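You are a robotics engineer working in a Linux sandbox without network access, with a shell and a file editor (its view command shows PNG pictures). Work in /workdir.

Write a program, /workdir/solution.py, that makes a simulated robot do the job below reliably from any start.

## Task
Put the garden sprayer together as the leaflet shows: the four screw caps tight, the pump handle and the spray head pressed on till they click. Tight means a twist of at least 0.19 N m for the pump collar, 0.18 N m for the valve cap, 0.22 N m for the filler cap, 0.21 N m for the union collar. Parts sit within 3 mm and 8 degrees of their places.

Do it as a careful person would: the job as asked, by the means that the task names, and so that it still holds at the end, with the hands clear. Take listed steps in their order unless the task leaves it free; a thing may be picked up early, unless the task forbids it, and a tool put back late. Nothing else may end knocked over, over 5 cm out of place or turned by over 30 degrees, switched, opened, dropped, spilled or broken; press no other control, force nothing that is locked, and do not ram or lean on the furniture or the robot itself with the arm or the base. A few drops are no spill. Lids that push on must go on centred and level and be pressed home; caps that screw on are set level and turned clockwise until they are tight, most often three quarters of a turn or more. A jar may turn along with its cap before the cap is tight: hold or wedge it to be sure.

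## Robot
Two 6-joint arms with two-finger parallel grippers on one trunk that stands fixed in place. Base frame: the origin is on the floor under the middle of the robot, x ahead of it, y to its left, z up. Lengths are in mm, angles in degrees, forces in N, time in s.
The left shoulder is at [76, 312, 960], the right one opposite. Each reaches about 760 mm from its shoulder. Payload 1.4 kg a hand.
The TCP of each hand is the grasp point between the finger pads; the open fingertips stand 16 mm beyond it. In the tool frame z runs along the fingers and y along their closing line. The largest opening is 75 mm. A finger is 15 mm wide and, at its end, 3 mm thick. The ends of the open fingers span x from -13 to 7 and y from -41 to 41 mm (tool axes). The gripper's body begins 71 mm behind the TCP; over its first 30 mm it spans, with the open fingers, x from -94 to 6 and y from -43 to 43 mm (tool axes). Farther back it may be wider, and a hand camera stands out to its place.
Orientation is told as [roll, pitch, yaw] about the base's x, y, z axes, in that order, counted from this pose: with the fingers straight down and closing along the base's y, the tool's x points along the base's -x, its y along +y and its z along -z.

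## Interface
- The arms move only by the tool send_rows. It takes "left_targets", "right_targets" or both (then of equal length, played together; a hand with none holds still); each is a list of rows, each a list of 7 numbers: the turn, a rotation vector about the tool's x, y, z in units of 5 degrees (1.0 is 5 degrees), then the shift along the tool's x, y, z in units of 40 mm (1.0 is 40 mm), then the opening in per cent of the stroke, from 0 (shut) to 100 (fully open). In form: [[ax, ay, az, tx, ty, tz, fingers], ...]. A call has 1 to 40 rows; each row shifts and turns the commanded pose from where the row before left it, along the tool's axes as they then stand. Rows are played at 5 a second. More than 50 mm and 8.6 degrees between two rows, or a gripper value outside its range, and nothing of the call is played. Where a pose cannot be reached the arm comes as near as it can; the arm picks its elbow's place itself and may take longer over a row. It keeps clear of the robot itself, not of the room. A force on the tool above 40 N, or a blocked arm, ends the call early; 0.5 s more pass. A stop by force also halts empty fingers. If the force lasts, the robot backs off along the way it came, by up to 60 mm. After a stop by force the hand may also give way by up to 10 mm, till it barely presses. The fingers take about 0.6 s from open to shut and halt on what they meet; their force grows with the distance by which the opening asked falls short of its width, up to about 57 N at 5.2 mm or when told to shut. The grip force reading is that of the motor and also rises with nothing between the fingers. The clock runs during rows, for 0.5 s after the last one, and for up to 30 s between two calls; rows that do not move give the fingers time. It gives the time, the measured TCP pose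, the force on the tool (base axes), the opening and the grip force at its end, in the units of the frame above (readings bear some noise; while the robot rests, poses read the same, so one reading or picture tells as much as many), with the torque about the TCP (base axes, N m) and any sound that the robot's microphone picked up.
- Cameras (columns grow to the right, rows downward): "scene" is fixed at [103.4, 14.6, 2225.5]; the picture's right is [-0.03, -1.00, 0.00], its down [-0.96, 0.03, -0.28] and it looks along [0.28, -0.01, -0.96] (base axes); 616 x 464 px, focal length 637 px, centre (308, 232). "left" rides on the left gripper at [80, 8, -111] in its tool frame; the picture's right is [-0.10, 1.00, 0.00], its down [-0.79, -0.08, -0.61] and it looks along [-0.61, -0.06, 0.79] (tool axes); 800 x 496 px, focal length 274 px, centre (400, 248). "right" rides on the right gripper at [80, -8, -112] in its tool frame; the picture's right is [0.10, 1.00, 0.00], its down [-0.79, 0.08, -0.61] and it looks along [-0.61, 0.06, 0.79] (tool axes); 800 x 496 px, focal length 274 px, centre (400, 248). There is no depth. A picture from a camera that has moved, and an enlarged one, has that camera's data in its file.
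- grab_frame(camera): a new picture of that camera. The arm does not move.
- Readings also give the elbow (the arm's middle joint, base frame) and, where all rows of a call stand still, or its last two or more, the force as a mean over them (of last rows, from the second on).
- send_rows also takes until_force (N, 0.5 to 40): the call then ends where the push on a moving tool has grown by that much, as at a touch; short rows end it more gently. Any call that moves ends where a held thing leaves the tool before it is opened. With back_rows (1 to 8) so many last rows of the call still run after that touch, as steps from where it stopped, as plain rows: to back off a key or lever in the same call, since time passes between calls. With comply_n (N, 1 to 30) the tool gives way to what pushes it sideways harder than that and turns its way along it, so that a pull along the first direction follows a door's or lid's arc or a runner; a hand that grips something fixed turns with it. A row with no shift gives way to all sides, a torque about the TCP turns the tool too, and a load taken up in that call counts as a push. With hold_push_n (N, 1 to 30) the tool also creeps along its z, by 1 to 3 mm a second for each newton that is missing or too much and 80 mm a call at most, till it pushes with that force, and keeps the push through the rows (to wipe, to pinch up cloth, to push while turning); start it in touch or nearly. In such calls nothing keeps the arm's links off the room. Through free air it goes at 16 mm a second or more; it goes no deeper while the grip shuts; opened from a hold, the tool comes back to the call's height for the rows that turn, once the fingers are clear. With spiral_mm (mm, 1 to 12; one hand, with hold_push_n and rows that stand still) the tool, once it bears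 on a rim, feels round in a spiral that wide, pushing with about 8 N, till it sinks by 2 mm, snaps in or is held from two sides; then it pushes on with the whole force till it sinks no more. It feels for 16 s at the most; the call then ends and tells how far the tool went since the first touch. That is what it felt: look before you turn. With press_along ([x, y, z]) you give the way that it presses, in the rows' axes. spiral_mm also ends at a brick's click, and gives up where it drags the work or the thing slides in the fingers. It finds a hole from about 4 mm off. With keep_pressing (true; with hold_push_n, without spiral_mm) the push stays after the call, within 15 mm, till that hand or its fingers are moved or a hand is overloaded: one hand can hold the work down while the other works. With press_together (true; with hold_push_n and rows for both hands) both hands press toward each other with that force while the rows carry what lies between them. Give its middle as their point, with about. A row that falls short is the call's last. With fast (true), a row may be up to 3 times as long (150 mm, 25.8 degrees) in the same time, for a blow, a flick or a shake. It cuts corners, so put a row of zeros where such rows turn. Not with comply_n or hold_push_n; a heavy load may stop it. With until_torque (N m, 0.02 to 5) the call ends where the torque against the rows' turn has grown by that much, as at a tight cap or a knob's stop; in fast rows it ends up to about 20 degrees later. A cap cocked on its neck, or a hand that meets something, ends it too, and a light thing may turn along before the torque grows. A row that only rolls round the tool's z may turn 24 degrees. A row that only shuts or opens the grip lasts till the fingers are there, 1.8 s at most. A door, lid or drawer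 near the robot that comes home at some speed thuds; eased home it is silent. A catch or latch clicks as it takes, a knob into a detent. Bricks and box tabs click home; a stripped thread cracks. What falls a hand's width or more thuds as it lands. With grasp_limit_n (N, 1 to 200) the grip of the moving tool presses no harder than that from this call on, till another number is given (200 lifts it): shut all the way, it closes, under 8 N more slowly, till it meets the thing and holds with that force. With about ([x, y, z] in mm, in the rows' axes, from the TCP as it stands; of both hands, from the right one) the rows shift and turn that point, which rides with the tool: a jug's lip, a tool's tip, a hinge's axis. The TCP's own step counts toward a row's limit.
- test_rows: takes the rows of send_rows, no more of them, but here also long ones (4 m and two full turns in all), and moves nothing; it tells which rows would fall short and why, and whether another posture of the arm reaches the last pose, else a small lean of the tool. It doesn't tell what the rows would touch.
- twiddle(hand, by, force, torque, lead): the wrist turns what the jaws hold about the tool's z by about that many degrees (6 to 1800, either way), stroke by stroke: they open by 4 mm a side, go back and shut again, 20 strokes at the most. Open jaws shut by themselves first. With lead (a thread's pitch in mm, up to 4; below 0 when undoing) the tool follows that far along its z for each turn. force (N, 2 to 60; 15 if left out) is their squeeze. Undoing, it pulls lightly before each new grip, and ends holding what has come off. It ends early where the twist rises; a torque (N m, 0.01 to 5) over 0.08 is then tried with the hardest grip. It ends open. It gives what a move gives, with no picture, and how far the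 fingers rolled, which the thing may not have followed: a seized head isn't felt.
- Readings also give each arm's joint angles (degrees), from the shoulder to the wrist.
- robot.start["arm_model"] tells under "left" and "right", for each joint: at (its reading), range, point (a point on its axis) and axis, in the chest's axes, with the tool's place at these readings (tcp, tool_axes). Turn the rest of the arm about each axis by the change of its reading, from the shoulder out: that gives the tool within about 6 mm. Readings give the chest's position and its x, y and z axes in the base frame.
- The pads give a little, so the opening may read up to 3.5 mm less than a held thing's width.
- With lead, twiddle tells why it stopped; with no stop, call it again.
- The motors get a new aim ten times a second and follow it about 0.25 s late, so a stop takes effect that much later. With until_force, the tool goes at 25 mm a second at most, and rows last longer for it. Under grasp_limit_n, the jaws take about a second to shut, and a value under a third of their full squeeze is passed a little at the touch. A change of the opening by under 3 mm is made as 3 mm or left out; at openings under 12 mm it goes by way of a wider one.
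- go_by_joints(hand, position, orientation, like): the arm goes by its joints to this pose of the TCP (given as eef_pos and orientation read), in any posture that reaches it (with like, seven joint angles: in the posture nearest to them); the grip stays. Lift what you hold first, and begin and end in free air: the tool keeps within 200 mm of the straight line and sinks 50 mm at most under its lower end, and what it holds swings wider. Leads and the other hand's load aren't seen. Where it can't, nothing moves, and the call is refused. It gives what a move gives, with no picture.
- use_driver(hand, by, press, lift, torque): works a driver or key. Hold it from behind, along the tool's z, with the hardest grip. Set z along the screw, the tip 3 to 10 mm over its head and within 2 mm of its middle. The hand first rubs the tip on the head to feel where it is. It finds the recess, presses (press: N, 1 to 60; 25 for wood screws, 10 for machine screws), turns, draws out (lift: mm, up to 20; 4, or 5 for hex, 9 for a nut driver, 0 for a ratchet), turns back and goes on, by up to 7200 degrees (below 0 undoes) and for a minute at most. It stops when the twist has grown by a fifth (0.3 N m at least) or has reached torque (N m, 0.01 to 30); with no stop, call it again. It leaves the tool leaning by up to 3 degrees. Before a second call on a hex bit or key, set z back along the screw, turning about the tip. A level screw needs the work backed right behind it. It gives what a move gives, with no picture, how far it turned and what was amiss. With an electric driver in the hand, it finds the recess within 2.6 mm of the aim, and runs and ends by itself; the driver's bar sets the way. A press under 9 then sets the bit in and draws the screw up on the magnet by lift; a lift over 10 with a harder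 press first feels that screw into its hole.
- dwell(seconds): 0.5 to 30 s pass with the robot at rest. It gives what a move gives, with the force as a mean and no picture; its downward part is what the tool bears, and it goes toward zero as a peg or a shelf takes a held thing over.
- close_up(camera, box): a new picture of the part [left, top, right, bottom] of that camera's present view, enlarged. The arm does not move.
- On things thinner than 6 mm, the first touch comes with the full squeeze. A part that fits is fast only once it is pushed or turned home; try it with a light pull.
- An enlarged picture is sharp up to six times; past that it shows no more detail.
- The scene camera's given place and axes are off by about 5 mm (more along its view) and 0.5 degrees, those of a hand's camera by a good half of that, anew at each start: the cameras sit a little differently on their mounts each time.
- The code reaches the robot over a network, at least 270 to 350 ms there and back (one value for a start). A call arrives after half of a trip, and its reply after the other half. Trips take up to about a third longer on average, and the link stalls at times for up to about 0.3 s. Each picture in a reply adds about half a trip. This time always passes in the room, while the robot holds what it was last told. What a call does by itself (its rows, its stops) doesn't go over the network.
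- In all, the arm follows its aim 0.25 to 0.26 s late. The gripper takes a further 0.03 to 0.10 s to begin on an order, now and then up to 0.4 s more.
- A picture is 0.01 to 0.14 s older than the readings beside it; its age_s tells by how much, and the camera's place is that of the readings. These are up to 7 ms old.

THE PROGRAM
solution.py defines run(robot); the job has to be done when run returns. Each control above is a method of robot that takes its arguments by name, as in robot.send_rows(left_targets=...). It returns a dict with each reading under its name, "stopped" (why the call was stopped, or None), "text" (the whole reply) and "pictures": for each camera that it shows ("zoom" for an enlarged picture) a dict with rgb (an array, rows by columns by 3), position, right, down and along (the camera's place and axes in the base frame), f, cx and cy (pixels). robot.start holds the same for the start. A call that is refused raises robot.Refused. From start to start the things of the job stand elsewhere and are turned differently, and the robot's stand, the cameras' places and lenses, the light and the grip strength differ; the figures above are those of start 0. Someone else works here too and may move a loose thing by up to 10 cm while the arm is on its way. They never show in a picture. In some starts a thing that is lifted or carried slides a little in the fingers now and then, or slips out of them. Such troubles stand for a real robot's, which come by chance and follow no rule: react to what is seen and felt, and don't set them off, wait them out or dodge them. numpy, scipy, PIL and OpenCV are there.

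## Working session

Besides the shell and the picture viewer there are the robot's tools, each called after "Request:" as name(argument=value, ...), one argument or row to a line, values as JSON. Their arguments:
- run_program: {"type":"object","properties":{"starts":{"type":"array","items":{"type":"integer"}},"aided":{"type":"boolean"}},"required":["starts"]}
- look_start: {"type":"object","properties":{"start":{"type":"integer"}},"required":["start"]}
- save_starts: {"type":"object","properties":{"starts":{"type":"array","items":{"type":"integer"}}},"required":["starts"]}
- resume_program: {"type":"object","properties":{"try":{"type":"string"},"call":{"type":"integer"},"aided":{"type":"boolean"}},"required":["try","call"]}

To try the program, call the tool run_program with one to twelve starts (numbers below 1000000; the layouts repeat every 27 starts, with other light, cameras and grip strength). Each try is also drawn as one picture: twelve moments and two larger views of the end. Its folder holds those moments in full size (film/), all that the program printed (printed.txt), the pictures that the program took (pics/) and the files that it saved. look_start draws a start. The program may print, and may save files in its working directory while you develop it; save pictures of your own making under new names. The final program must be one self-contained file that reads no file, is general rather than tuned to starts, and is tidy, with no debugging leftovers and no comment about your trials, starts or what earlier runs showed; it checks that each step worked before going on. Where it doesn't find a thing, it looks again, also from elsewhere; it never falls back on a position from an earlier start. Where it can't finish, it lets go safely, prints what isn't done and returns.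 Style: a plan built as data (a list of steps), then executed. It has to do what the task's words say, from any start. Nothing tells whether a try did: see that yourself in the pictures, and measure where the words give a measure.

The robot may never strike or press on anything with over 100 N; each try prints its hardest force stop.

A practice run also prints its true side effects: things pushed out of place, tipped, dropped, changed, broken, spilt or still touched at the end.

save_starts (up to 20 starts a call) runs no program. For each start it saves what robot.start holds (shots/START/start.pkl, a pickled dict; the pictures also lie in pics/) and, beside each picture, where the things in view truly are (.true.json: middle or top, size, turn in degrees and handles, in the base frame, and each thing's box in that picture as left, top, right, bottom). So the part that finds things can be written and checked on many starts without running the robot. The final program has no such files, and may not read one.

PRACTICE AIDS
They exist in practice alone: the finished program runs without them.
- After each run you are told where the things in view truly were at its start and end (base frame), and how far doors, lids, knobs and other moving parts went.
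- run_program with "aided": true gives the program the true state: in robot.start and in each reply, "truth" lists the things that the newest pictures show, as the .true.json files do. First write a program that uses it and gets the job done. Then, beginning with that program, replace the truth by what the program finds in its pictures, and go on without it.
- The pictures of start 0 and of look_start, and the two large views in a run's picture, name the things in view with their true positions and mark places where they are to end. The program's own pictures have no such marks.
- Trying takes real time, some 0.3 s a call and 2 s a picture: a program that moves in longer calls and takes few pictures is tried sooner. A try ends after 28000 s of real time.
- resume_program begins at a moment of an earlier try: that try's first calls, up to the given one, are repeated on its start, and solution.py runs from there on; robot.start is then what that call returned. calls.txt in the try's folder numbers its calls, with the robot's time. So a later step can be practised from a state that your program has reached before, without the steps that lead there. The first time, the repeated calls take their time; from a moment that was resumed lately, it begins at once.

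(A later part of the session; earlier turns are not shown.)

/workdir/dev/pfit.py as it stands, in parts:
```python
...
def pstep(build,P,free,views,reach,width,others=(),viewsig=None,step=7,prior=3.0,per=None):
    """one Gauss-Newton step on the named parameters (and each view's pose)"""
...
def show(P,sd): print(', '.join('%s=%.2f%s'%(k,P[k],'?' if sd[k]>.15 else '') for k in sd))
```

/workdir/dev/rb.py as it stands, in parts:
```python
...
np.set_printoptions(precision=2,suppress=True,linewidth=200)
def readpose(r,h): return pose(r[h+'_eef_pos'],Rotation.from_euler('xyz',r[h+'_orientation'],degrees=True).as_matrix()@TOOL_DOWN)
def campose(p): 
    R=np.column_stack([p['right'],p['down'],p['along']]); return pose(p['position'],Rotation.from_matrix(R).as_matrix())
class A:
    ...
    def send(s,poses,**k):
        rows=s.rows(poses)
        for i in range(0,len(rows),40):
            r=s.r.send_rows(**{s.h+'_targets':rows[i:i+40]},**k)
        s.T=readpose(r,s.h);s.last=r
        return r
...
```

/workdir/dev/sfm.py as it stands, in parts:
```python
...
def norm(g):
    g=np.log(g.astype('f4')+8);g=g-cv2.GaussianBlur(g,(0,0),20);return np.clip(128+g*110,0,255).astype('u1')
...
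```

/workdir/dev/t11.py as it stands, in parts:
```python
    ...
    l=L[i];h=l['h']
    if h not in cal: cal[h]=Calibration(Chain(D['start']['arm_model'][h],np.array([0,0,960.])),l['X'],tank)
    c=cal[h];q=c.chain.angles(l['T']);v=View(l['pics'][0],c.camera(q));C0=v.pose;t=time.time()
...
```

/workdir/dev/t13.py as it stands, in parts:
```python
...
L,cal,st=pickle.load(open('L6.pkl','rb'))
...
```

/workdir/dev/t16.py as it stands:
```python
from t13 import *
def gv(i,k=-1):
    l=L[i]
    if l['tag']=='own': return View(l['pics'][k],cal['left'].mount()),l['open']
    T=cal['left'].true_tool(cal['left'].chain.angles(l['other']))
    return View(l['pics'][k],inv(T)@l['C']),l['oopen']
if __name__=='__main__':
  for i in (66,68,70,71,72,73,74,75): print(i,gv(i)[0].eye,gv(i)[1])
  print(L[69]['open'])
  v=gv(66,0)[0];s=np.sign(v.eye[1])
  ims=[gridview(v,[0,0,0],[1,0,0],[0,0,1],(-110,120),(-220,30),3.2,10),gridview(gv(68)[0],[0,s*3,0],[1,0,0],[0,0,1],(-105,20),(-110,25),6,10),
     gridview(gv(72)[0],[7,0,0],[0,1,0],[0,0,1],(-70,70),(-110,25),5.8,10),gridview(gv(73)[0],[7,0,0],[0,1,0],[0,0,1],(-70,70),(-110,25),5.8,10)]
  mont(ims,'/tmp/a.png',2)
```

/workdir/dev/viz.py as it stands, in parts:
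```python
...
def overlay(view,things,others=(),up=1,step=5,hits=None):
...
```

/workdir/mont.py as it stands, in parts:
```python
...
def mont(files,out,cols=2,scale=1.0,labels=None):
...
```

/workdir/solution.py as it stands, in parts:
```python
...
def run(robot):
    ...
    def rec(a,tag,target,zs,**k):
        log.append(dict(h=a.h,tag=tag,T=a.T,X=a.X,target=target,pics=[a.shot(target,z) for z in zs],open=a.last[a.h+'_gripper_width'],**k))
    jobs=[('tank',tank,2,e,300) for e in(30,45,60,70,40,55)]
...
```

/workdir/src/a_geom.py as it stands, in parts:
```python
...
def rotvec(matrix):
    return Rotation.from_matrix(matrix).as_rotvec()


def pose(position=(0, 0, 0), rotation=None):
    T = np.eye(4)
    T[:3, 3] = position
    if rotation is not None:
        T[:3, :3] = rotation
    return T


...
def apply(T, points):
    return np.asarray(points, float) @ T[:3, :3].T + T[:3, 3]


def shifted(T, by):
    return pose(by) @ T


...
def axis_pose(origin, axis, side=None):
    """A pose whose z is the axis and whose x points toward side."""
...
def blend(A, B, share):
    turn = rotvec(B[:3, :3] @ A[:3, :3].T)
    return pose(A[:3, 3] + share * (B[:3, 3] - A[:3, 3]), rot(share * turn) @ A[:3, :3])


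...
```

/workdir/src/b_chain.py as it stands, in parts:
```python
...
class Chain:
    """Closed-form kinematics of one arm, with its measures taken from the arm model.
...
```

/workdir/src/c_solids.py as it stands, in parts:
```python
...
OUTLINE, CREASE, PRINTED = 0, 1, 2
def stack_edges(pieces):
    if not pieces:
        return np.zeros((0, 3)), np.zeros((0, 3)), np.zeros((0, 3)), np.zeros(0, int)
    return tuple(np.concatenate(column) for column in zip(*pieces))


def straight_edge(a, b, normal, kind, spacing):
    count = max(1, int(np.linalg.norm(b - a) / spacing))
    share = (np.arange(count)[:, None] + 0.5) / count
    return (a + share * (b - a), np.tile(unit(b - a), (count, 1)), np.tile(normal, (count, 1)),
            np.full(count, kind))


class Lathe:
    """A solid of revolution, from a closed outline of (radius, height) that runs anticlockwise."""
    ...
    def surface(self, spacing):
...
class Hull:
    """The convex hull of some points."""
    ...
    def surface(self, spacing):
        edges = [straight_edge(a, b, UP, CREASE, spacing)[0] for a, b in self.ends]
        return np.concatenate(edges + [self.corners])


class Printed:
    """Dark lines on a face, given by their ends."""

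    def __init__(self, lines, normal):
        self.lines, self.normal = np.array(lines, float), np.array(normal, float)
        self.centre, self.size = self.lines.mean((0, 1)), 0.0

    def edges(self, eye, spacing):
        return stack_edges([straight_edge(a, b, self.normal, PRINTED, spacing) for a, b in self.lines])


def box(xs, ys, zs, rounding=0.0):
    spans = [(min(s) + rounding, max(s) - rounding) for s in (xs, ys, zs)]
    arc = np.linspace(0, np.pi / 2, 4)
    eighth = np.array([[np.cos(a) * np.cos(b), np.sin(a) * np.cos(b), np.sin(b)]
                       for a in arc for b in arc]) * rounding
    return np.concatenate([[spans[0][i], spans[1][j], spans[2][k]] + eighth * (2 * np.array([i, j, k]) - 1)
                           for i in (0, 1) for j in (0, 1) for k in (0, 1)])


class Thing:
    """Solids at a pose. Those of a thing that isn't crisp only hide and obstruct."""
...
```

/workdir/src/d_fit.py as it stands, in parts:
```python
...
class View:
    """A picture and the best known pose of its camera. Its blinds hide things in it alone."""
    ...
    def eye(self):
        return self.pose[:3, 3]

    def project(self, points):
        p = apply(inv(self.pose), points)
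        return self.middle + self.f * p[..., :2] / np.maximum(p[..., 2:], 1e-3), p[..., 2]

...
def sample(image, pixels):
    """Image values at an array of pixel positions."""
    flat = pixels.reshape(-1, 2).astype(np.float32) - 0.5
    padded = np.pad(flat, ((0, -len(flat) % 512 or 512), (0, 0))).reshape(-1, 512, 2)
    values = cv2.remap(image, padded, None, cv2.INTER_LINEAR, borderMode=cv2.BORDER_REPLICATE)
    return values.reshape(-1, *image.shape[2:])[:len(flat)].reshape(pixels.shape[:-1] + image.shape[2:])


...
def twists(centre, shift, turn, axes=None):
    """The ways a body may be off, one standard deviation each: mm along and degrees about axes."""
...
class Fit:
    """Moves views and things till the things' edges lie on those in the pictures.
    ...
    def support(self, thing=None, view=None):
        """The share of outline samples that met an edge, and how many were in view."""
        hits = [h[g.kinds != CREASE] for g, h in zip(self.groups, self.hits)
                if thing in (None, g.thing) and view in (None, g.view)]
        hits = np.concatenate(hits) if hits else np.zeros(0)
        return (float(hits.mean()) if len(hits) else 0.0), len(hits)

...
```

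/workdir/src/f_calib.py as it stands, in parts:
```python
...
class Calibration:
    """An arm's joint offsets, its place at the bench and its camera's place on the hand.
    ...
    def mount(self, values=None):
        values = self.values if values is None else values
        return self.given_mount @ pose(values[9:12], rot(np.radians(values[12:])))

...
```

View /tmp/a.png

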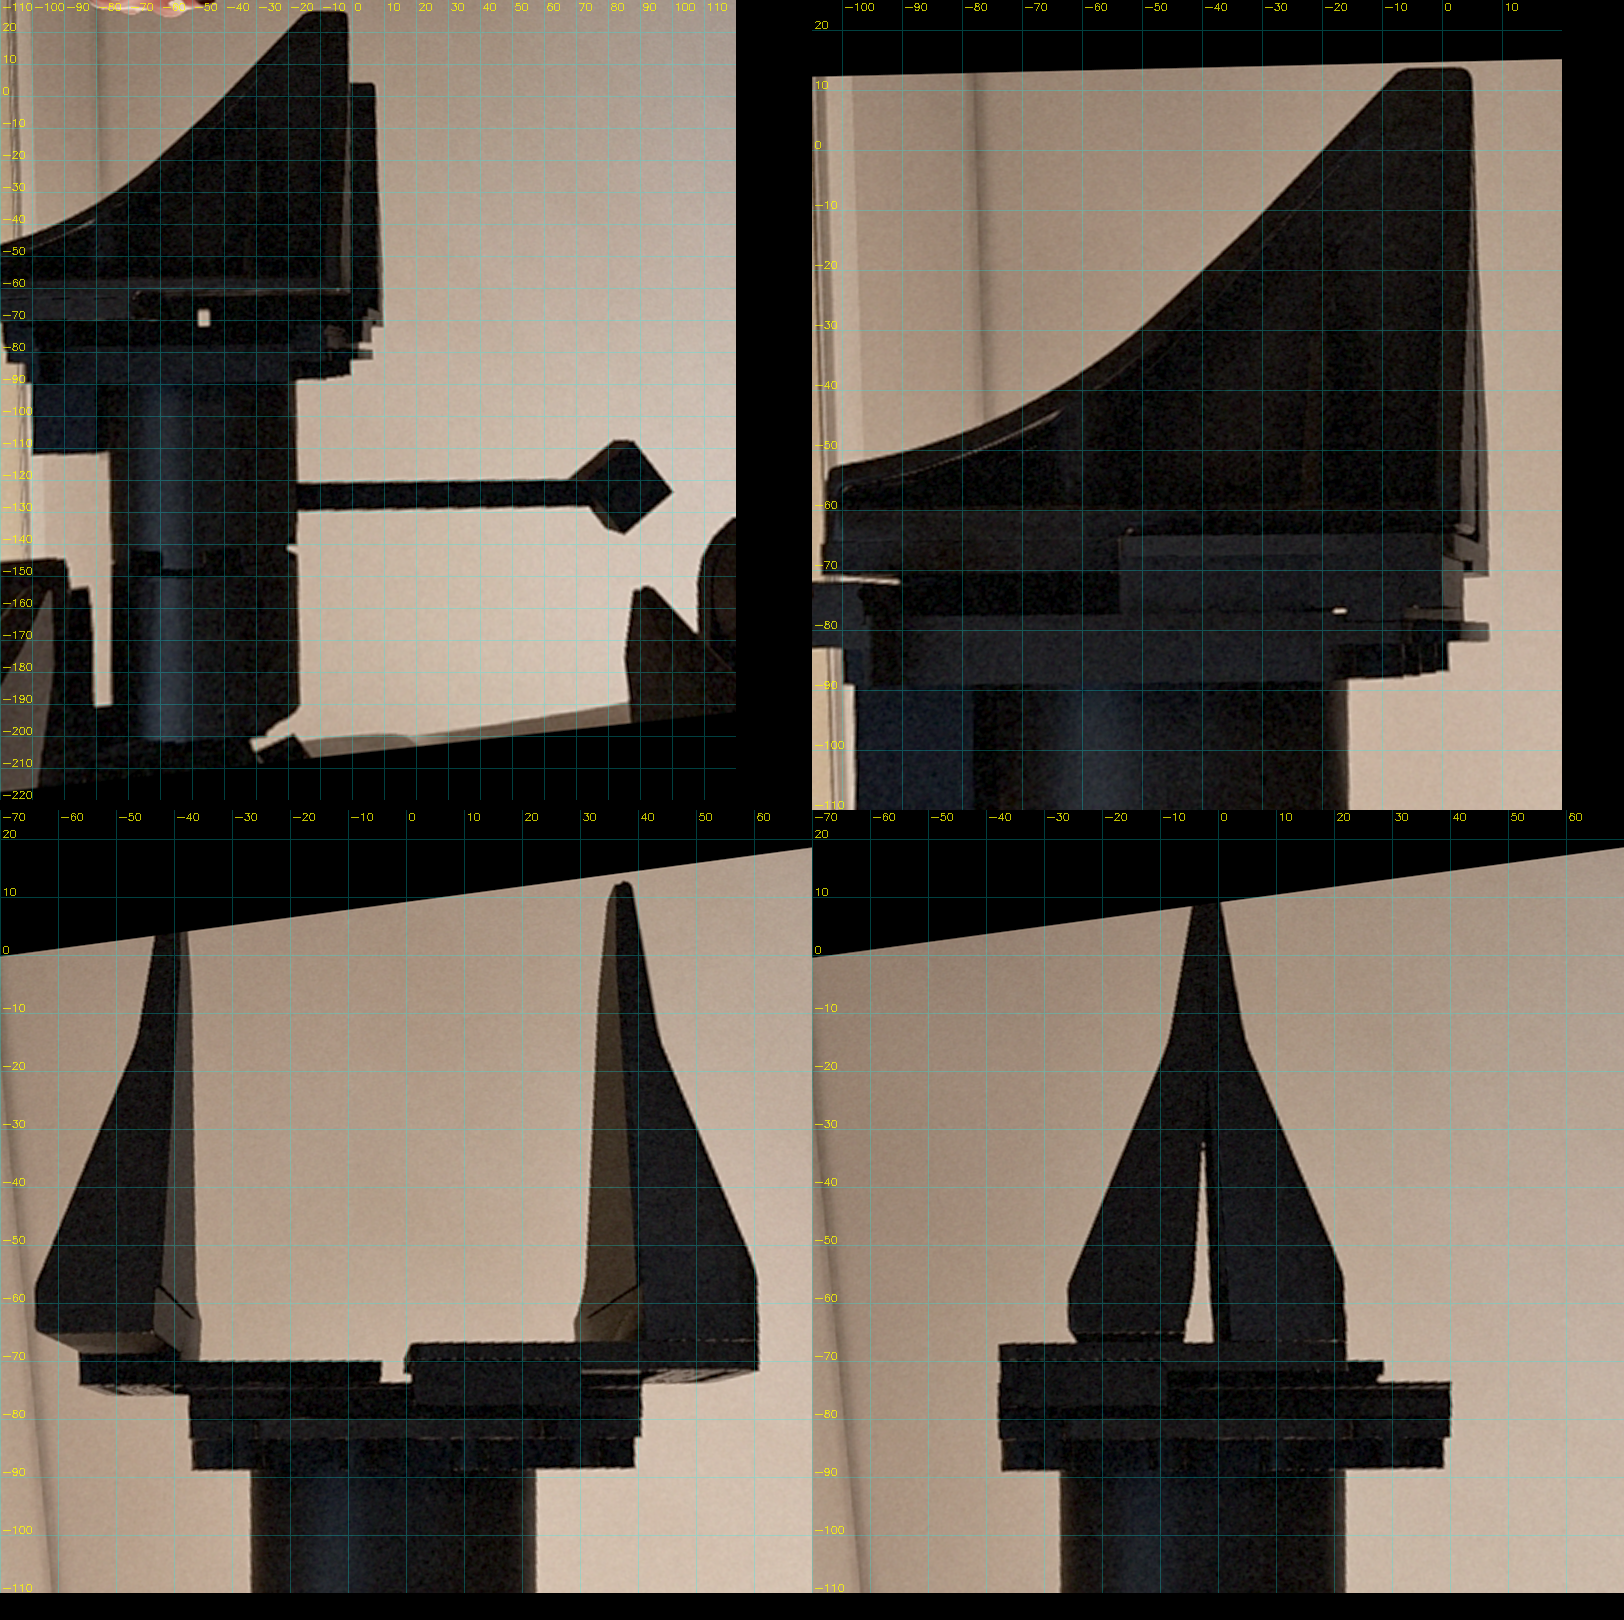

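```bash
cd /workdir/dev && cat > t17.py <<'E'
from t16 import *
Q=dict(tz=16,x0=-6.5,x1=6.5,xf=7.5,bx=-52,yi=0,ys=2.8,t0=2.3,kz=-13,t1=6.3,bz=-54,t2=24,ch=1.2,yb=0)
def fingers(p,w):
    out=[]
    inner=lambda z:p.yi+p.ys*(p.tz-z)/70
    front=lambda z:p.x1+(p.xf-p.x1)*(p.tz-z)/80
    back=lambda z:p.x0+(p.bx-p.x0)*(p.tz-z)/46
    for s in(1,-1):
        sec=lambda z,t,c=0:[(x,s*(w/2+y),z) for x in(back(z)+c*.3,front(z)-c) for y in(inner(z)+c*.3,t-c*.3)]
        out+=[Hull(sec(p.tz,p.t0,p.ch)+sec(p.tz-p.ch,p.t0+.15)+sec(-32,p.t0+(p.t1-p.t0)*(p.tz+32)/(p.tz-p.kz))),Hull(sec(p.kz,p.t1)+sec(p.bz,p.t2)+sec(-64,p.t2))]
    return out
def buildf(Q):
    p=types.SimpleNamespace(**Q)
    return [Thing('open',fingers(p,74.9)),Thing('shut',fingers(p,0),pose([0,1000,0]))]
GG=[]
for i in range(66,76):
    g=[]
    for k in range(len(L[i]['pics'])):
        v,w=gv(i,k);v.pose=shifted(v.pose,[1,2,2]) if L[i]['tag']=='grip' else v.pose
        if w<5:v.pose=shifted(v.pose,[0,1000,0])
        v.w=w;g.append(v)
    GG.append(g)
import glob
for s in range(12):
    st=pickle.load(open(f'/workdir/shots/{s}/start.pkl','rb'))
    for h in('left','right'):
        v=View(st['pictures'][h],inv(readpose(st,h))@campose(st['pictures'][h]));v.w=75;v.X0=v.pose;GG.append([v])
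B=buildf(Q)
for g in GG:
    t=B[0] if g[0].w>5 else B[1]
    Fit(g,[t],[(g,twists(g[0].eye,3,.3))],(6,3,1.5),step=4)
free=[k for k in Q if k not in('tz','x1','yb','ch')]
for reach,w in((3,1),(2,.6),(1.5,.4),(1,.25),(1,.2),(1,.2)): sd,h=pstep(buildf,Q,free,GG,reach,w,viewsig=(1,.05),per=lambda v,t:(v.w>5)==(t.name=='open'),step=4)
show(Q,sd);print(h)
E=np.array([np.r_[g[0].eye-g[0].X0[:3,3],np.degrees(rotvec(g[0].pose[:3,:3]@g[0].X0[:3,:3].T))] for g in GG[10:]]);print(E.mean(0),E.std(0))
print(GG[1][0].eye-L[67]['X'][:3,3],GG[3][0].eye-[0,1000,0]-L[67]['X'][:3,3],cal['left'].mount()[:3,3]-L[67]['X'][:3,3])
B=buildf(Q)
mont([overlay(GG[k][-1],[B[0] if GG[k][0].w>5 else B[1]],step=4) for k in(1,3,2,8)],'/tmp/a.png',2)
E
python t17.py
```

```text
x0=0.73, xf=7.23, bx=-46.29, yi=-1.13, ys=4.45, t0=1.81, kz=-12.68, t1=7.16, bz=-54.87, t2=23.85
{'open': 0.52, 'shut': 0.52}
[-1.33 -0.12  1.29 -0.13  0.1  -0.11] [2.59 1.74 2.17 0.3  0.35 0.39]
[ 1.65 -2.43 -5.49] [ 1.77  0.48 -6.58] [ 2.19 -0.69 -6.43]
```

View /tmp/a.png

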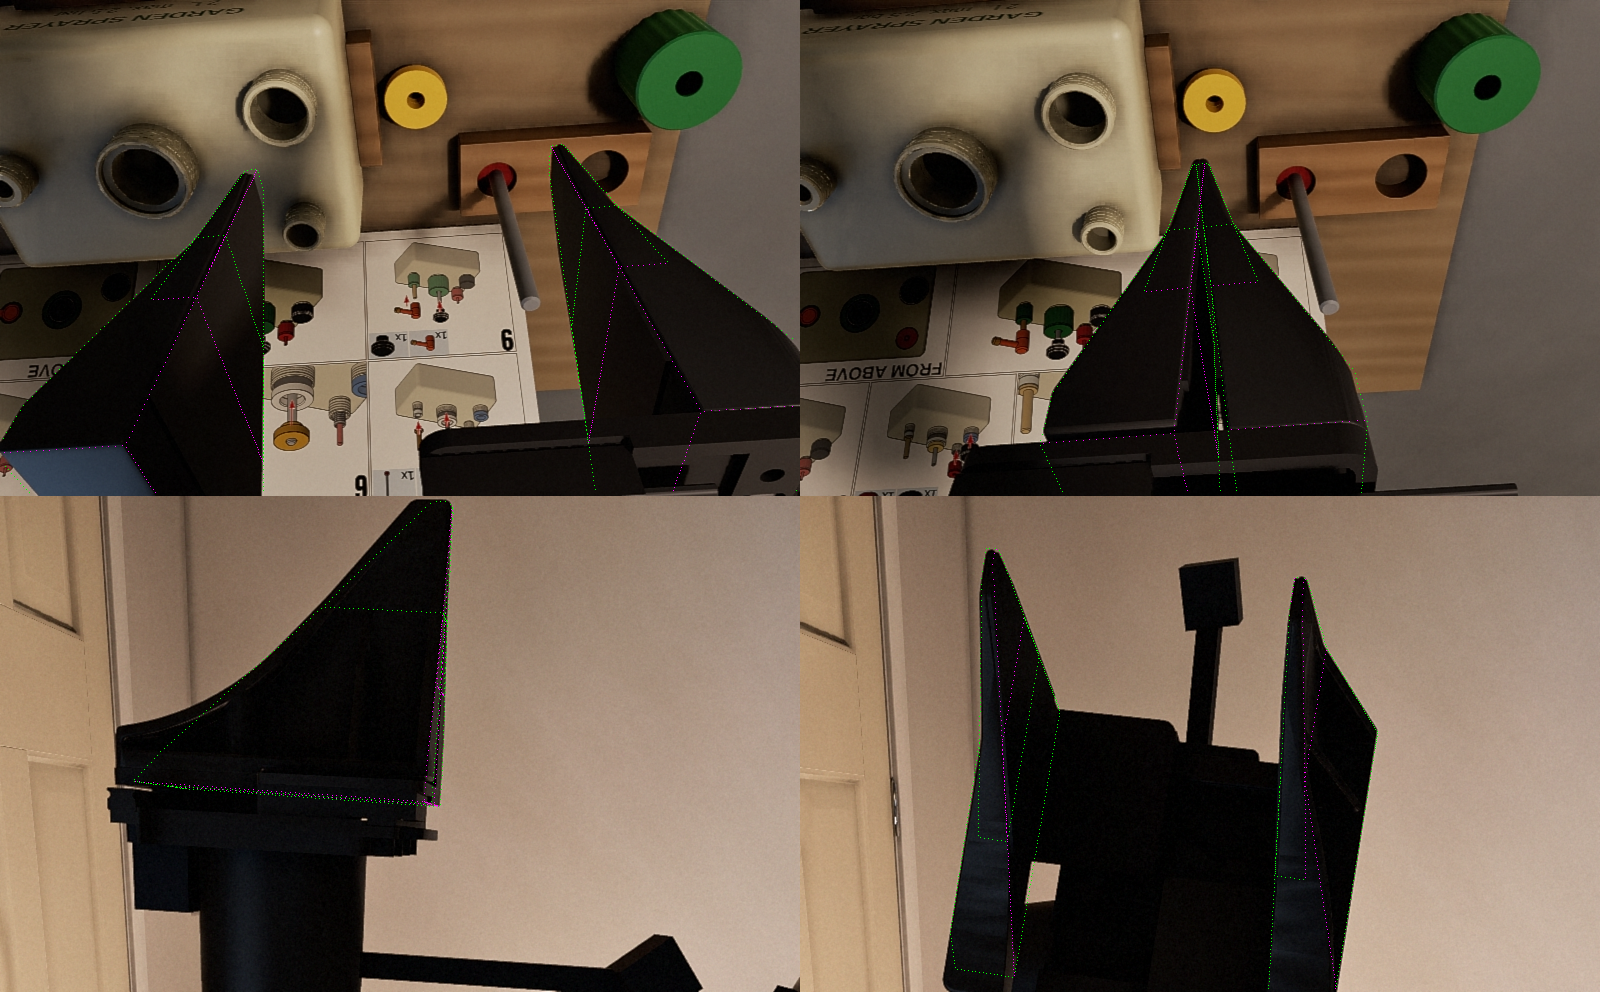

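```bash
cd /workdir && python - <<'E'
s=open('src/c_solids.py').read()
a=s.index('class Printed:');b=s.index('def box(')
s=s[:a]+'''class Lines:
    """Edges of one kind, given by their ends; they hide and obstruct nothing."""

    def __init__(self, lines, normal, kind):
        self.lines, self.normal, self.kind = np.array(lines, float), np.array(normal, float), kind
        self.centre, self.size = self.lines.mean((0, 1)), 0.0

    def edges(self, eye, spacing):
        return stack_edges([straight_edge(a, b, self.normal, self.kind, spacing) for a, b in self.lines])


'''+s[b:]
open('src/c_solids.py','w').write(s)
s=open('dev/viz.py').read();s+='\nPrinted=lambda l,n:Lines(l,n,PRINTED)\n';open('dev/viz.py','w').write(s)
E
cd dev && cat > t17.py <<'E'
from t16 import *
Q=dict(a=2.3,b=6.3,c=22,d=0.0,e=2,tz=16,f=10)
def sil(p,w):
    return [Lines([[(7,s*(w/2+p.a),13),(7.7,s*(w/2+p.b),-11)],[(7.8,s*(w/2+p.f),-20),(9,s*(w/2+p.c),-50)],[(-9,s*(w/2+p.d),13),(-46,s*(w/2+p.e),-23)],[(6,s*(w/2+.2),p.tz),(6,s*(w/2+2),p.tz)]],[1,0,0],OUTLINE) for s in(1,-1)]
def buildf(Q):
    p=types.SimpleNamespace(**Q);sh=sil(p,0)
    for s in sh:s.lines=s.lines[[0,1,3]]
    return [Thing('open',sil(p,74.9)),Thing('shut',sh)]
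g=[]
for i in(67,69):
    v,w=gv(i,1);v.w=w;g.append(v)
GG=[g]
per=lambda v,t:(v.w>5)==(t.name=='open')
free=list('abcdef')
for reach,w in((4,2),(3,1),(2,.6),(1.5,.4),(1,.25),(1,.2),(1,.2)): sd,h=pstep(buildf,Q,free,GG,reach,w,viewsig=(1,.001),per=per,step=3)
show(Q,sd);print(h);print(g[0].eye-L[67]['X'][:3,3],cal['left'].mount()[:3,3]-L[67]['X'][:3,3])
B=buildf(Q);E=[]
for s in range(34):
    st=pickle.load(open(f'/workdir/shots/{s}/start.pkl','rb'))
    for h in('left','right'):
        v=View(st['pictures'][h],inv(readpose(st,h))@campose(st['pictures'][h]));X0=v.pose
        f=Fit([v],B[:1],[([v],twists(v.eye,3,.3))],(6,3,1.5,1),step=3)
        E.append(np.r_[v.eye-X0[:3,3],np.degrees(rotvec(v.pose[:3,:3]@X0[:3,:3].T)),f.support()[0]])
E=np.array(E);print(E.mean(0),np.median(E,0),E.std(0),E[:,-1].min())
mont([overlay(g[k],[B[k]],step=4) for k in(0,1)],'/tmp/a.png',2)
E
python t17.py
```

```text
a=2.15, b=5.97, c=20.73, d=-0.33, e=2.49, f=9.23
{'open': 0.97, 'shut': 0.96}
[ 1.38 -0.91 -3.71] [ 2.19 -0.69 -6.43]
[-0.73  0.02  3.29 -0.04 -0.15 -0.01  0.97] [-0.69 -0.2   3.38 -0.11 -0.15 -0.03  0.98] [2.54 1.89 2.82 0.34 0.14 0.23 0.02] 0.9038461538461539
```

View /tmp/a.png

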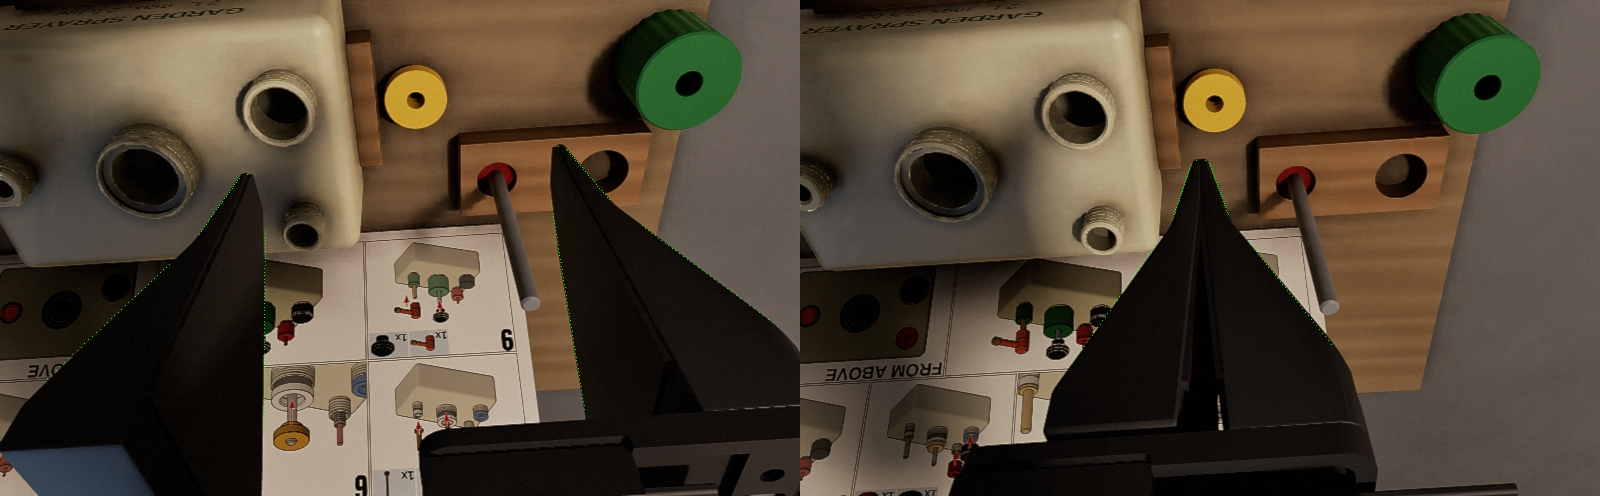

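```bash
cd /workdir && python - <<'E'
import json,glob,numpy as np,collections
d=collections.defaultdict(list)
for s in range(27):
    T={}
    for f in glob.glob(f'shots/{s}/pics/*.true.json'):
        j=json.load(open(f))
        for t in (j if isinstance(j,list) else j.get('things',j.get('truth',[]))): T[t['name']]=t
    if s==0: print([ (k,list(v)) for k,v in T.items()][:2]); print(list(T))
    tank=np.array(T['piston rod']['centre'])-[60,195,0];tank[2]=0
    for n,t in T.items():
        if 'centre' in t and 'size' in t:
            d[n].append(np.r_[np.array(t['centre'])-tank,max(t['size'][:2])/2,t.get('foot_top_z',[0,0])[1]])
for n,v in d.items():
    v=np.array(v);print(f'{n:22s}',len(v),v.min(0).round(),v.max(0).round())
E
```

```text
[('neck seal', ['name', 'centre', 'size', 'yaw', 'tilt', 'foot_top_z', 'box']), ('pump barrel', ['name', 'centre', 'size', 'yaw', 'tilt', 'foot_top_z'])]
['neck seal', 'pump barrel', 'piston rod', 'guide bush', 'valve pin', 'valve spring', 'filler sieve', 'dip tube', 'brass riser', 'pump collar', 'pump handle', 'valve cap', 'filler cap', 'union collar', 'spray head', 'green tube']
neck seal              27 [-221.   47.  765.   20.  774.] [127. 327. 768.  20. 785.]
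pump barrel            27 [-213.  115.  769.   23.  800.] [159. 373. 808.  23. 855.]
piston rod             27 [ 60. 195. 832.  12. 902.] [ 60. 195. 832.  12. 902.]
guide bush             27 [-203.   38.  770.   19.  779.] [138. 315. 770.  19. 779.]
valve pin              27 [-210.   39.  755.    8.  767.] [ 22. 363. 786.   8. 810.]
valve spring           27 [-223.  -12.  760.    6.  770.] [ 54. 327. 772.   6. 782.]
filler sieve           27 [-210. -268.  783.   17.  805.] [  5.  30. 783.  17. 805.]
dip tube               26 [  60. -190.  811.   11.  861.] [  60. -190.  811.   11.  861.]
brass riser            27 [-208. -377.  758.   10.  774.] [142.  15. 793.  10. 824.]
pump collar            27 [-198.   39.  780.   29.  805.] [132. 333. 783.  29. 814.]
pump handle            27 [-213.   53.  765.   22.  780.] [154. 390. 777.  22. 801.]
valve cap              27 [-209.   41.  765.   16.  785.] [ 10. 353. 775.  16. 788.]
filler cap             27 [-210. -315.  774.   22.  786.] [ 20. -18. 774.  22. 786.]
union collar           27 [-213. -302.  778.   16.  794.] [138.  24. 778.  16. 794.]
spray head             27 [-208. -341.  767.   38.  785.] [113.  14. 773.  38. 794.]
sprayer tank           15 [  0.   0. 809. 105. 856.] [  0.   0. 809. 105. 856.]
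green plug             1 [ -12. -571.  756.    8.  763.] [ -12. -571.  756.    8.  763.]
```

```bash
cd /workdir && git init -q 2>/dev/null; mv src/f_calib.py src/e_calib.py; sed -i 's/f_calib/e_calib/' dev/t1[1-7].py; cat > src/f_shapes.py <<'E'
from e_calib import *

# --------------------------------------------------------------------------------------
# The bench, in its own frame
# --------------------------------------------------------------------------------------

TABLE, BOARD, TANK_TOP = 750.0, 762.0, 837.7
BOARD_X, BOARD_Y = (-214.6, 300.0), (-319.7, 319.7)
NECKS = {"pump": (0.0, 0.0), "valve": (42.0, 76.0), "filler": (-30.0, 76.0), "union": (0.0, -76.0)}


def block(xs, ys, zs, rounding=0.0):
    return Hull(box(xs, ys, zs, rounding))


def post(x, y, radius, low, high):
    return Lathe([(0, low), (radius, low), (radius, high), (0, high)], pose([x, y, 0]))


def bored_block(xs, ys, top, holes):
    """A block on the board that stands for one with holes, given as (x, y, radius)."""
    rims = [[(x + r * np.cos(a), y + r * np.sin(a), top) for a in (turn, turn + np.pi / 8)]
            for x, y, r in holes for turn in np.arange(16) * np.pi / 8]
    return [block(xs, ys, (BOARD, top)), Lines(rims, UP, CREASE)]


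def neck(name, radius, top, inside):
    outline = [(inside[-1][0], 832), (radius, 832), (radius, top - 1.2), (radius - 1.2, top)]
    return Lathe(outline + [(r, top - depth) for r, depth in inside], pose([*NECKS[name], 0]))


def make_bench():
    lean = np.radians(30.0)
    sheet = pose([104.5, -0.25, 766.1], np.column_stack(
        [[0, -1, 0], [np.sin(lean), 0, np.cos(lean)], [-np.cos(lean), 0, np.sin(lean)]]))
    rows = (8.7, 95.6, 183.4, 270.5)
    frames = ([[(u, rows[0], 0), (u, rows[3], 0)] for u in (-201, -101, 201)]
              + [[(u, rows[1], 0), (u, rows[3], 0)] for u in (0, 101)]
              + [[(50.5, rows[0], 0), (50.5, rows[1], 0)]]
              + [[(-201, v, 0), (201, v, 0)] for v in rows])
    prop = [(x, y, z) for y in (-205, 205) for x, z in ((112, BOARD), (330, BOARD), (256, 1022))]
    return [
        Thing("tank", [block((-70, 70), (-105, 105), (BOARD, TANK_TOP), 9.0)]),
        Thing("necks", [neck("pump", 23.3, 855, [(21, 0), (21, 3), (16.85, 3)]),
                        neck("valve", 11.5, 855, [(9.2, 0), (8.1, 1.1)]),
                        neck("filler", 17.5, 853, [(15, 0), (13.8, 1.2)]),
                        neck("union", 11.5, 855, [(7.05, 0), (5.55, 1.5)])]),
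        Thing("leaflet", [block((-210.1, 210.1), (1.6, 301.6), (-0.5, 0)), Lines(frames, UP, PRINTED)], sheet),
        Thing("stands", bored_block((32.2, 87.8), (171, 292.7), 779.9, [(60, 195, 13.3), (60, 265, 17)])
              + [block((42.4, 77.6), (-266.8, -173.6), (BOARD, 771.5)),
                 block((47.4, 72.6), (-202.6, -177.6), (771.5, 796))]),
        Thing("cleats", [block((-84.8, -71), (-69.7, 69.7), (BOARD, 785.6))]
              + [block((-39.8, 39.8), (side * 106, side * 120), (BOARD, 785.6)) for side in (1, -1)]),
        Thing("pegs", [block((-165, -135), (93, 123), (BOARD, 772)),
                       post(-149.6, 58.5, 3, BOARD, 773), post(-47, -205, 3, BOARD, 773)], crisp=False),
        Thing("board", [block(BOARD_X, BOARD_Y, (TABLE, BOARD))]),
        Thing("table", [block((-400, 500), (-900, 900), (600, TABLE))], crisp=False),
        Thing("prop", [Hull(prop)], crisp=False),
    ]


def make_surroundings(bench):
    """Room to keep out of: the robot's stand, and what lies on the tables beside the board."""
    return Thing("surroundings", [block((-400 - bench[0], 170 - bench[0]), (-900, 900), (0, 905)),
                                  block((-400, 500), (500, 900), (TABLE, 830)),
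                                  block((-400, 500), (-900, -500), (TABLE, 800)),
                                  block((0, 500), (-900, -520), (TABLE, 1080))], crisp=False)


# --------------------------------------------------------------------------------------
# The sprayer's parts. Each has its origin at its foot and its z up, as it is when fitted.
# --------------------------------------------------------------------------------------


def cap_outline(radius, height, inner, hole, chamfer=1.2):
    return [(inner, 0), (radius, 0), (radius, height - chamfer), (radius - chamfer, height),
            (hole, height), (hole, height - 4), (inner, height - 4)]


OUTLINES = {
    "sieve": [(0, 0), (11.1, 0), (13.1, 2), (13.1, 34.3), (17.1, 34.3), (17.1, 43), (10.2, 43), (10.2, 4), (0, 4)],
    "seal": [(16.9, 0), (20.3, 0), (20.3, 12), (16.9, 12)],
    "pin": [(0, 0), (7.5, 0), (7.5, 6), (3, 6), (3, 47.1), (2.1, 48), (0, 48)],
    "dip tube": [(0, 0), (4, 0), (5, 1), (5, 86.8), (11, 86.8), (11, 99), (7.6, 99), (6.4, 97.8), (6.4, 88), (0, 88)],
    "spring": [(4.3, 0), (6.2, 0), (6.2, 19.7), (4.3, 19.7)],
    "barrel": [(0, 0), (14, 0), (16.2, 2.2), (16.2, 84.2), (22.9, 84.2), (22.9, 92.8), (14.4, 92.8), (13, 91.4),
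               (13, 5), (0, 5)],
    "riser": [(0, 0), (5, 0), (6, 1), (6, 10.2), (10.6, 10.2), (10.6, 13.2), (9.8, 14), (5.5, 14), (5.5, 61),
              (4.3, 62.2), (0, 62.2)],
    "rod": [(0, 0), (11.3, 0), (12.4, 1.1), (12.4, 10), (4.9, 10), (4.9, 139), (3.9, 140), (0, 140)],
    "bush": [(5.4, 0), (12.45, 0), (12.45, 8.3), (18.9, 8.3), (18.9, 17), (5.4, 17)],
    "filler cap": cap_outline(21.95, 24.1, 18.2, 0, 1.4),
    "valve cap": cap_outline(15.9, 26.1, 12.2, 3.5, 1.0),
    "union collar": cap_outline(16.45, 32.4, 12.2, 6.2, 1.0),
    "pump collar": cap_outline(28.85, 43, 24.2, 7.4),
    "handle": [(0, 18), (5.2, 18), (5.2, 1.5), (6.7, 0), (11.95, 0), (11.95, 16.8), (19.6, 16.8), (21.95, 19.1),
               (21.95, 26.1), (17.95, 30.1), (0, 30.1)],
    "head": [(0, 20), (5.8, 20), (5.8, 1.5), (7.3, 0), (13, 0), (13, 39), (10, 42.1), (0, 42.1)],
}
NOZZLE = [(0, 8), (6.05, 8), (6.05, 50.2), (7.9, 50.2), (7.9, 61.1), (5, 64.1), (0, 64.1)]
NOZZLE_PLACE = axis_pose([0, 0, 29.1], [1, 0, 0])


class Part(Thing):
    """A part of the sprayer. Its state is "lost", "loose", "held" or "fitted"."""

    def __init__(self, name):
        solids = [Lathe(OUTLINES[name])]
        self.round = name != "head"
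        super().__init__(name, solids if self.round else solids + [Lathe(NOZZLE, NOZZLE_PLACE)])
        self.state, self.height, self.radius = "lost", solids[0].high, solids[0].radius
        self.skin = np.concatenate([solid.surface(4.0) for solid in self.solids])
        self.middle = (self.skin.min(0) + self.skin.max(0)) / 2
        self.size = np.linalg.norm(self.skin - self.middle, axis=1).max()

    @property
    def centre(self):
        return apply(self.pose, self.middle)

    @property
    def axis(self):
        return self.pose[:3, 2]


# --------------------------------------------------------------------------------------
# The hand, in the tool's frame
# --------------------------------------------------------------------------------------

STROKE = 75.0


def finger_section(z):
    """The back and front x of a finger at a height, and its inner and outer y from the pad."""
    back = np.interp(-z, [-16, -13, 20, 38, 50, 66], [-6, -7, -40, -62, -88, -96])
    return back, 8.0, max(0.0, -z / 25), np.interp(-z, [-16, 15, 56], [2.8, 6.5, 24.5])


def finger_balls():
    balls = []
    for z in (14.6, 11, 7, 2, -4, -11, -19, -28, -39, -52):
        back, front, inner, outer = finger_section(z)
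        radius = (outer - inner) / 2
        count = 2 + int((front - back - 2 * radius) / max(4.5, 1.5 * radius))
        balls += [(x, inner + radius, z, radius) for x in np.linspace(back + radius, front - radius, count)]
    return np.array(balls + [(x, 14, -65, 11) for x in (-86, -65, -44, -23, -2)])


FINGER_BALLS = finger_balls()
PALM_BALLS = np.array([(x, y, -79, 14) for x in np.linspace(-84, -4, 5) for y in np.linspace(-31, 31, 4)]
                      + [(-44, 0, z, 32) for z in (-108, -135, -162, -188)] + [(-84, 0, -100, 22)]
                      + [(x, 0, -124, 12) for x in (0, 20, 40, 60)] + [(85, 0, -122, 25)], float)


def hand_balls(opening):
    """Balls (x, y, z, radius) that fill the hand."""
    finger = FINGER_BALLS + [0, opening / 2, 0, 0]
    return np.vstack([finger, finger * [1, -1, 1, 1], PALM_BALLS])


def hand_solids(opening):
    def piece(side, heights):
        return Hull([(x, side * (opening / 2 + y), z) for z in heights
                     for x in finger_section(z)[:2] for y in finger_section(z)[2:]])
    return ([piece(side, heights) for side in (1, -1) for heights in ((13.5, -15), (-15, -38), (-38, -56, -72))]
            + [block((-96, 9), (-44, 44), (-90, -65)), post(-44, 0, 31, -200, -88), block((0, 100), (-18, 18), (-140, -116))])


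def finger_outline(opening):
    """The fingers' edges that the hand's own camera sees against the background."""
    lines = [[(7.7, 2.15, 9.8), (8.4, 5.97, -14.2)], [(8.5, 9.23, -23.2), (9.7, 20.73, -53.2)],
             [(6.7, 0.2, 12.8), (6.7, 2.0, 12.8)]]
    if opening > 50:
        lines.append([(-8.3, -0.33, 9.8), (-45.3, 2.49, -26.2)])
    lines = np.array(lines) + [0, opening / 2, 0]
    return Thing("fingers", [Lines(np.vstack([lines, lines * [1, -1, 1]]), [1, 0, 0], OUTLINE)])
E
cat > src/g_arm.py <<'E'
from f_shapes import *

# --------------------------------------------------------------------------------------
# One arm: its readings, its rows and its camera
# --------------------------------------------------------------------------------------


class Trouble(Exception):
    """A step did not go as it should."""


def camera_pose(picture):
    axes = np.column_stack([picture["right"], picture["down"], picture["along"]])
    return pose(picture["position"], Rotation.from_matrix(axes).as_matrix())


class Arm:
    """Poses given to an arm and told by it are true ones, in the bench's frame.

    Friction keeps each joint short of its aim by a band, on the side that it came from. The
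    arm follows on which side that is, and aims beyond the posture that is wanted.
    """

    BANDS = np.array([0.15, 0.3, 0.5, 0.8, 0.55, 0.55])

    def __init__(self, robot, side, bench):
        self.robot, self.side = robot, side
        start = robot.start
        self.chain = Chain(start["arm_model"][side], np.array(start["chest position"], float))
        self.read(start)
        mount = inv(self.told) @ camera_pose(start["pictures"][side])
        self.calibration = Calibration(self.chain, mount, bench)
        self.mount = mount
        self.aim, self.sense = self.angles.copy(), np.zeros(6)
        self.asked = STROKE
        self.load, self.in_hand = None, np.eye(4)
        self.nudge = np.eye(4)

    def read(self, reply):
        def mine(name):
            return np.array(reply[f"{self.side}_{name}"], float)
        turn = Rotation.from_euler("xyz", mine("orientation"), degrees=True).as_matrix()
        self.told = pose(mine("eef_pos"), turn @ TOOL_DOWN)
        self.angles = self.chain.angles(self.told)
        self.opening = float(mine("gripper_width"))
        self.force, self.moment = mine("contact_force"), mine("moment")

    # ---- where it is

    def tools(self, angles):
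        return self.nudge @ self.calibration.camera(angles) @ inv(self.mount)

    @property
    def tool(self):
        return self.tools(self.angles)

    @property
    def camera(self):
        return self.tool @ self.mount

    def postures(self, tools):
        """Angles for an array of tool poses, and how far each is from the arm's limits."""
        flanges = inv(self.nudge) @ np.asarray(tools) @ self.mount @ inv(self.calibration.mount())
        return self.calibration.postures(flanges)

    def posture(self, tool):
        return self.postures(tool[None])[0][0]

    def locate(self, camera):
        """Takes the camera's pose as seen, for the moves near the present posture."""
        self.nudge = camera @ inv(self.calibration.camera(self.angles))

    def link_balls(self, angles):
        """Balls that fill the links, for an array of postures."""
        joints = self.chain.frames(angles + self.calibration.values[:6])[0]
        joints = joints + self.calibration.values[6:9] - self.calibration.bench
        balls = [np.concatenate([joints[:, link] + share * (joints[:, link + 1] - joints[:, link]),
                                 np.full((len(joints), 1), radius)], 1)
                 for link, shares, radius in ((1, (0.3, 0.55, 0.8), 55), (2, np.linspace(0, 1, 7), 46), (3, (0.5,), 42))
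                 for share in shares]
        return np.stack(balls, 1)

    def balls(self, angles, opening):
        """Balls that fill the hand and the links, for an array of postures."""
        hand, tools = hand_balls(opening), self.tools(angles)
        centres = hand[:, :3] @ np.swapaxes(tools[:, :3, :3], 1, 2) + tools[:, None, :3, 3]
        hands = np.concatenate([centres, np.broadcast_to(hand[:, 3:], centres.shape[:2] + (1,))], 2)
        return np.concatenate([hands, self.link_balls(angles)], 1)

    def blinds(self, angles=None, opening=None):
        """The hand and the links, as things that hide others."""
        angles = self.angles if angles is None else angles
        links = self.link_balls(angles[None])[0, :, :3]
        tubes = [Lathe([(0, -35), (38, -35), (38, length + 35), (0, length + 35)], axis_pose(a, b - a))
                 for a, b in ((links[0], links[3]), (links[3], links[9]), (links[9], links[10]))
                 for length in [np.linalg.norm(b - a)]]
        solids = hand_solids(self.opening if opening is None else opening)
        return [Thing("hand", solids, self.tools(angles), crisp=False), Thing("links", tubes, crisp=False)]

    # ---- moving

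    def rows(self, postures, openings):
        """Rows that take the joints through the postures, none of them too long."""
        aims, shares = [self.aim], []
        lag, now = self.aim - self.angles - self.BANDS * self.sense, self.angles
        for wanted, opening in zip(postures, openings):
            moved = np.abs(wanted - now) > 0.04
            self.sense = np.where(moved, np.sign(wanted - now), self.sense)
            now = np.where(moved, wanted, now)
            aim = now + lag + self.BANDS * self.sense
            distance, turn = gap(*self.chain.tool(np.array([aims[-1], aim])))
            count = 1 + int(max(distance / 42, turn / 7.5))
            aims += list(np.linspace(aims[-1], aim, count + 1)[1:])
            shares += [100 * np.clip(opening / STROKE, 0, 1)] * count
        tools = self.chain.tool(np.array(aims))
        steps = np.linalg.inv(tools[:-1]) @ tools[1:]
        self.aim = aims[-1]
        return np.column_stack([np.degrees(rotvec(steps[:, :3, :3])) / 5, steps[:, :3, 3] / 40, shares]).tolist()

    def play(self, postures, openings=None, **options):
        """Moves through the postures. Tells why it was stopped, if it was."""
        openings = [self.asked] * len(postures) if openings is None else openings
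        rows, self.asked = self.rows(postures, openings), openings[-1]
        self.heard = ""
        while rows:
            reply = self.robot.send_rows(**{self.side + "_targets": rows[:40]}, **options)
            rows = rows[40:]
            self.read(reply)
            self.heard += reply["text"]
            if self.load:
                self.load.pose = self.tool @ self.in_hand
            if reply["stopped"]:
                self.aim, self.sense = self.angles.copy(), np.zeros(6)
                return reply["stopped"]
        return None

    def line(self, tool, pace, start=None):
        """Postures along the straight line to a tool pose, pace mm apart at the most."""
        start = self.tool if start is None else start
        distance, turn = gap(start, tool)
        count = 1 + int(max(distance / pace, turn / min(6.0, pace / 2)))
        postures, slack = self.postures([blend(start, tool, (i + 1) / count) for i in range(count)])
        if slack.min() < -0.5:
            raise Trouble(f"the {self.side} arm can't reach that far")
        return list(postures)

    def slide(self, tool, pace=10.0, **options):
        postures = self.line(tool, pace)
        return self.play(postures + postures[-1:], **options)

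    def settle(self, tool, within=0.35):
        """Makes small moves till the readings tell that the tool is at the pose."""
        for _ in range(3):
            distance, turn = gap(self.tool, tool)
            if distance < within and turn < within:
                return
            self.slide(tool, 4.0)

    def grip(self, opening, **options):
        return self.play([self.angles] * 2, [opening] * 2, **options)

    # ---- looking

    def look(self, point=None, field=None, others=()):
        """A view: the whole picture, or one that shows field mm (its height) round a point."""
        if point is None:
            picture = self.robot.grab_frame(camera=self.side)["pictures"][self.side]
        else:
            whole = View(self.robot.start["pictures"][self.side], self.camera)
            middle, depth = whole.project(point)
            size = whole.size * np.clip(field * whole.f / depth / whole.size[1], 1 / 6, 1)
            corner = np.clip(middle - size / 2, 0, whole.size - size)
            frame = [int(v) for v in (*corner, *(corner + size))]
            picture = self.robot.close_up(camera=self.side, box=frame)["pictures"]["zoom"]
        return View(picture, self.camera, self.blinds() + list(others))
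E
```

```text
(no output)
```

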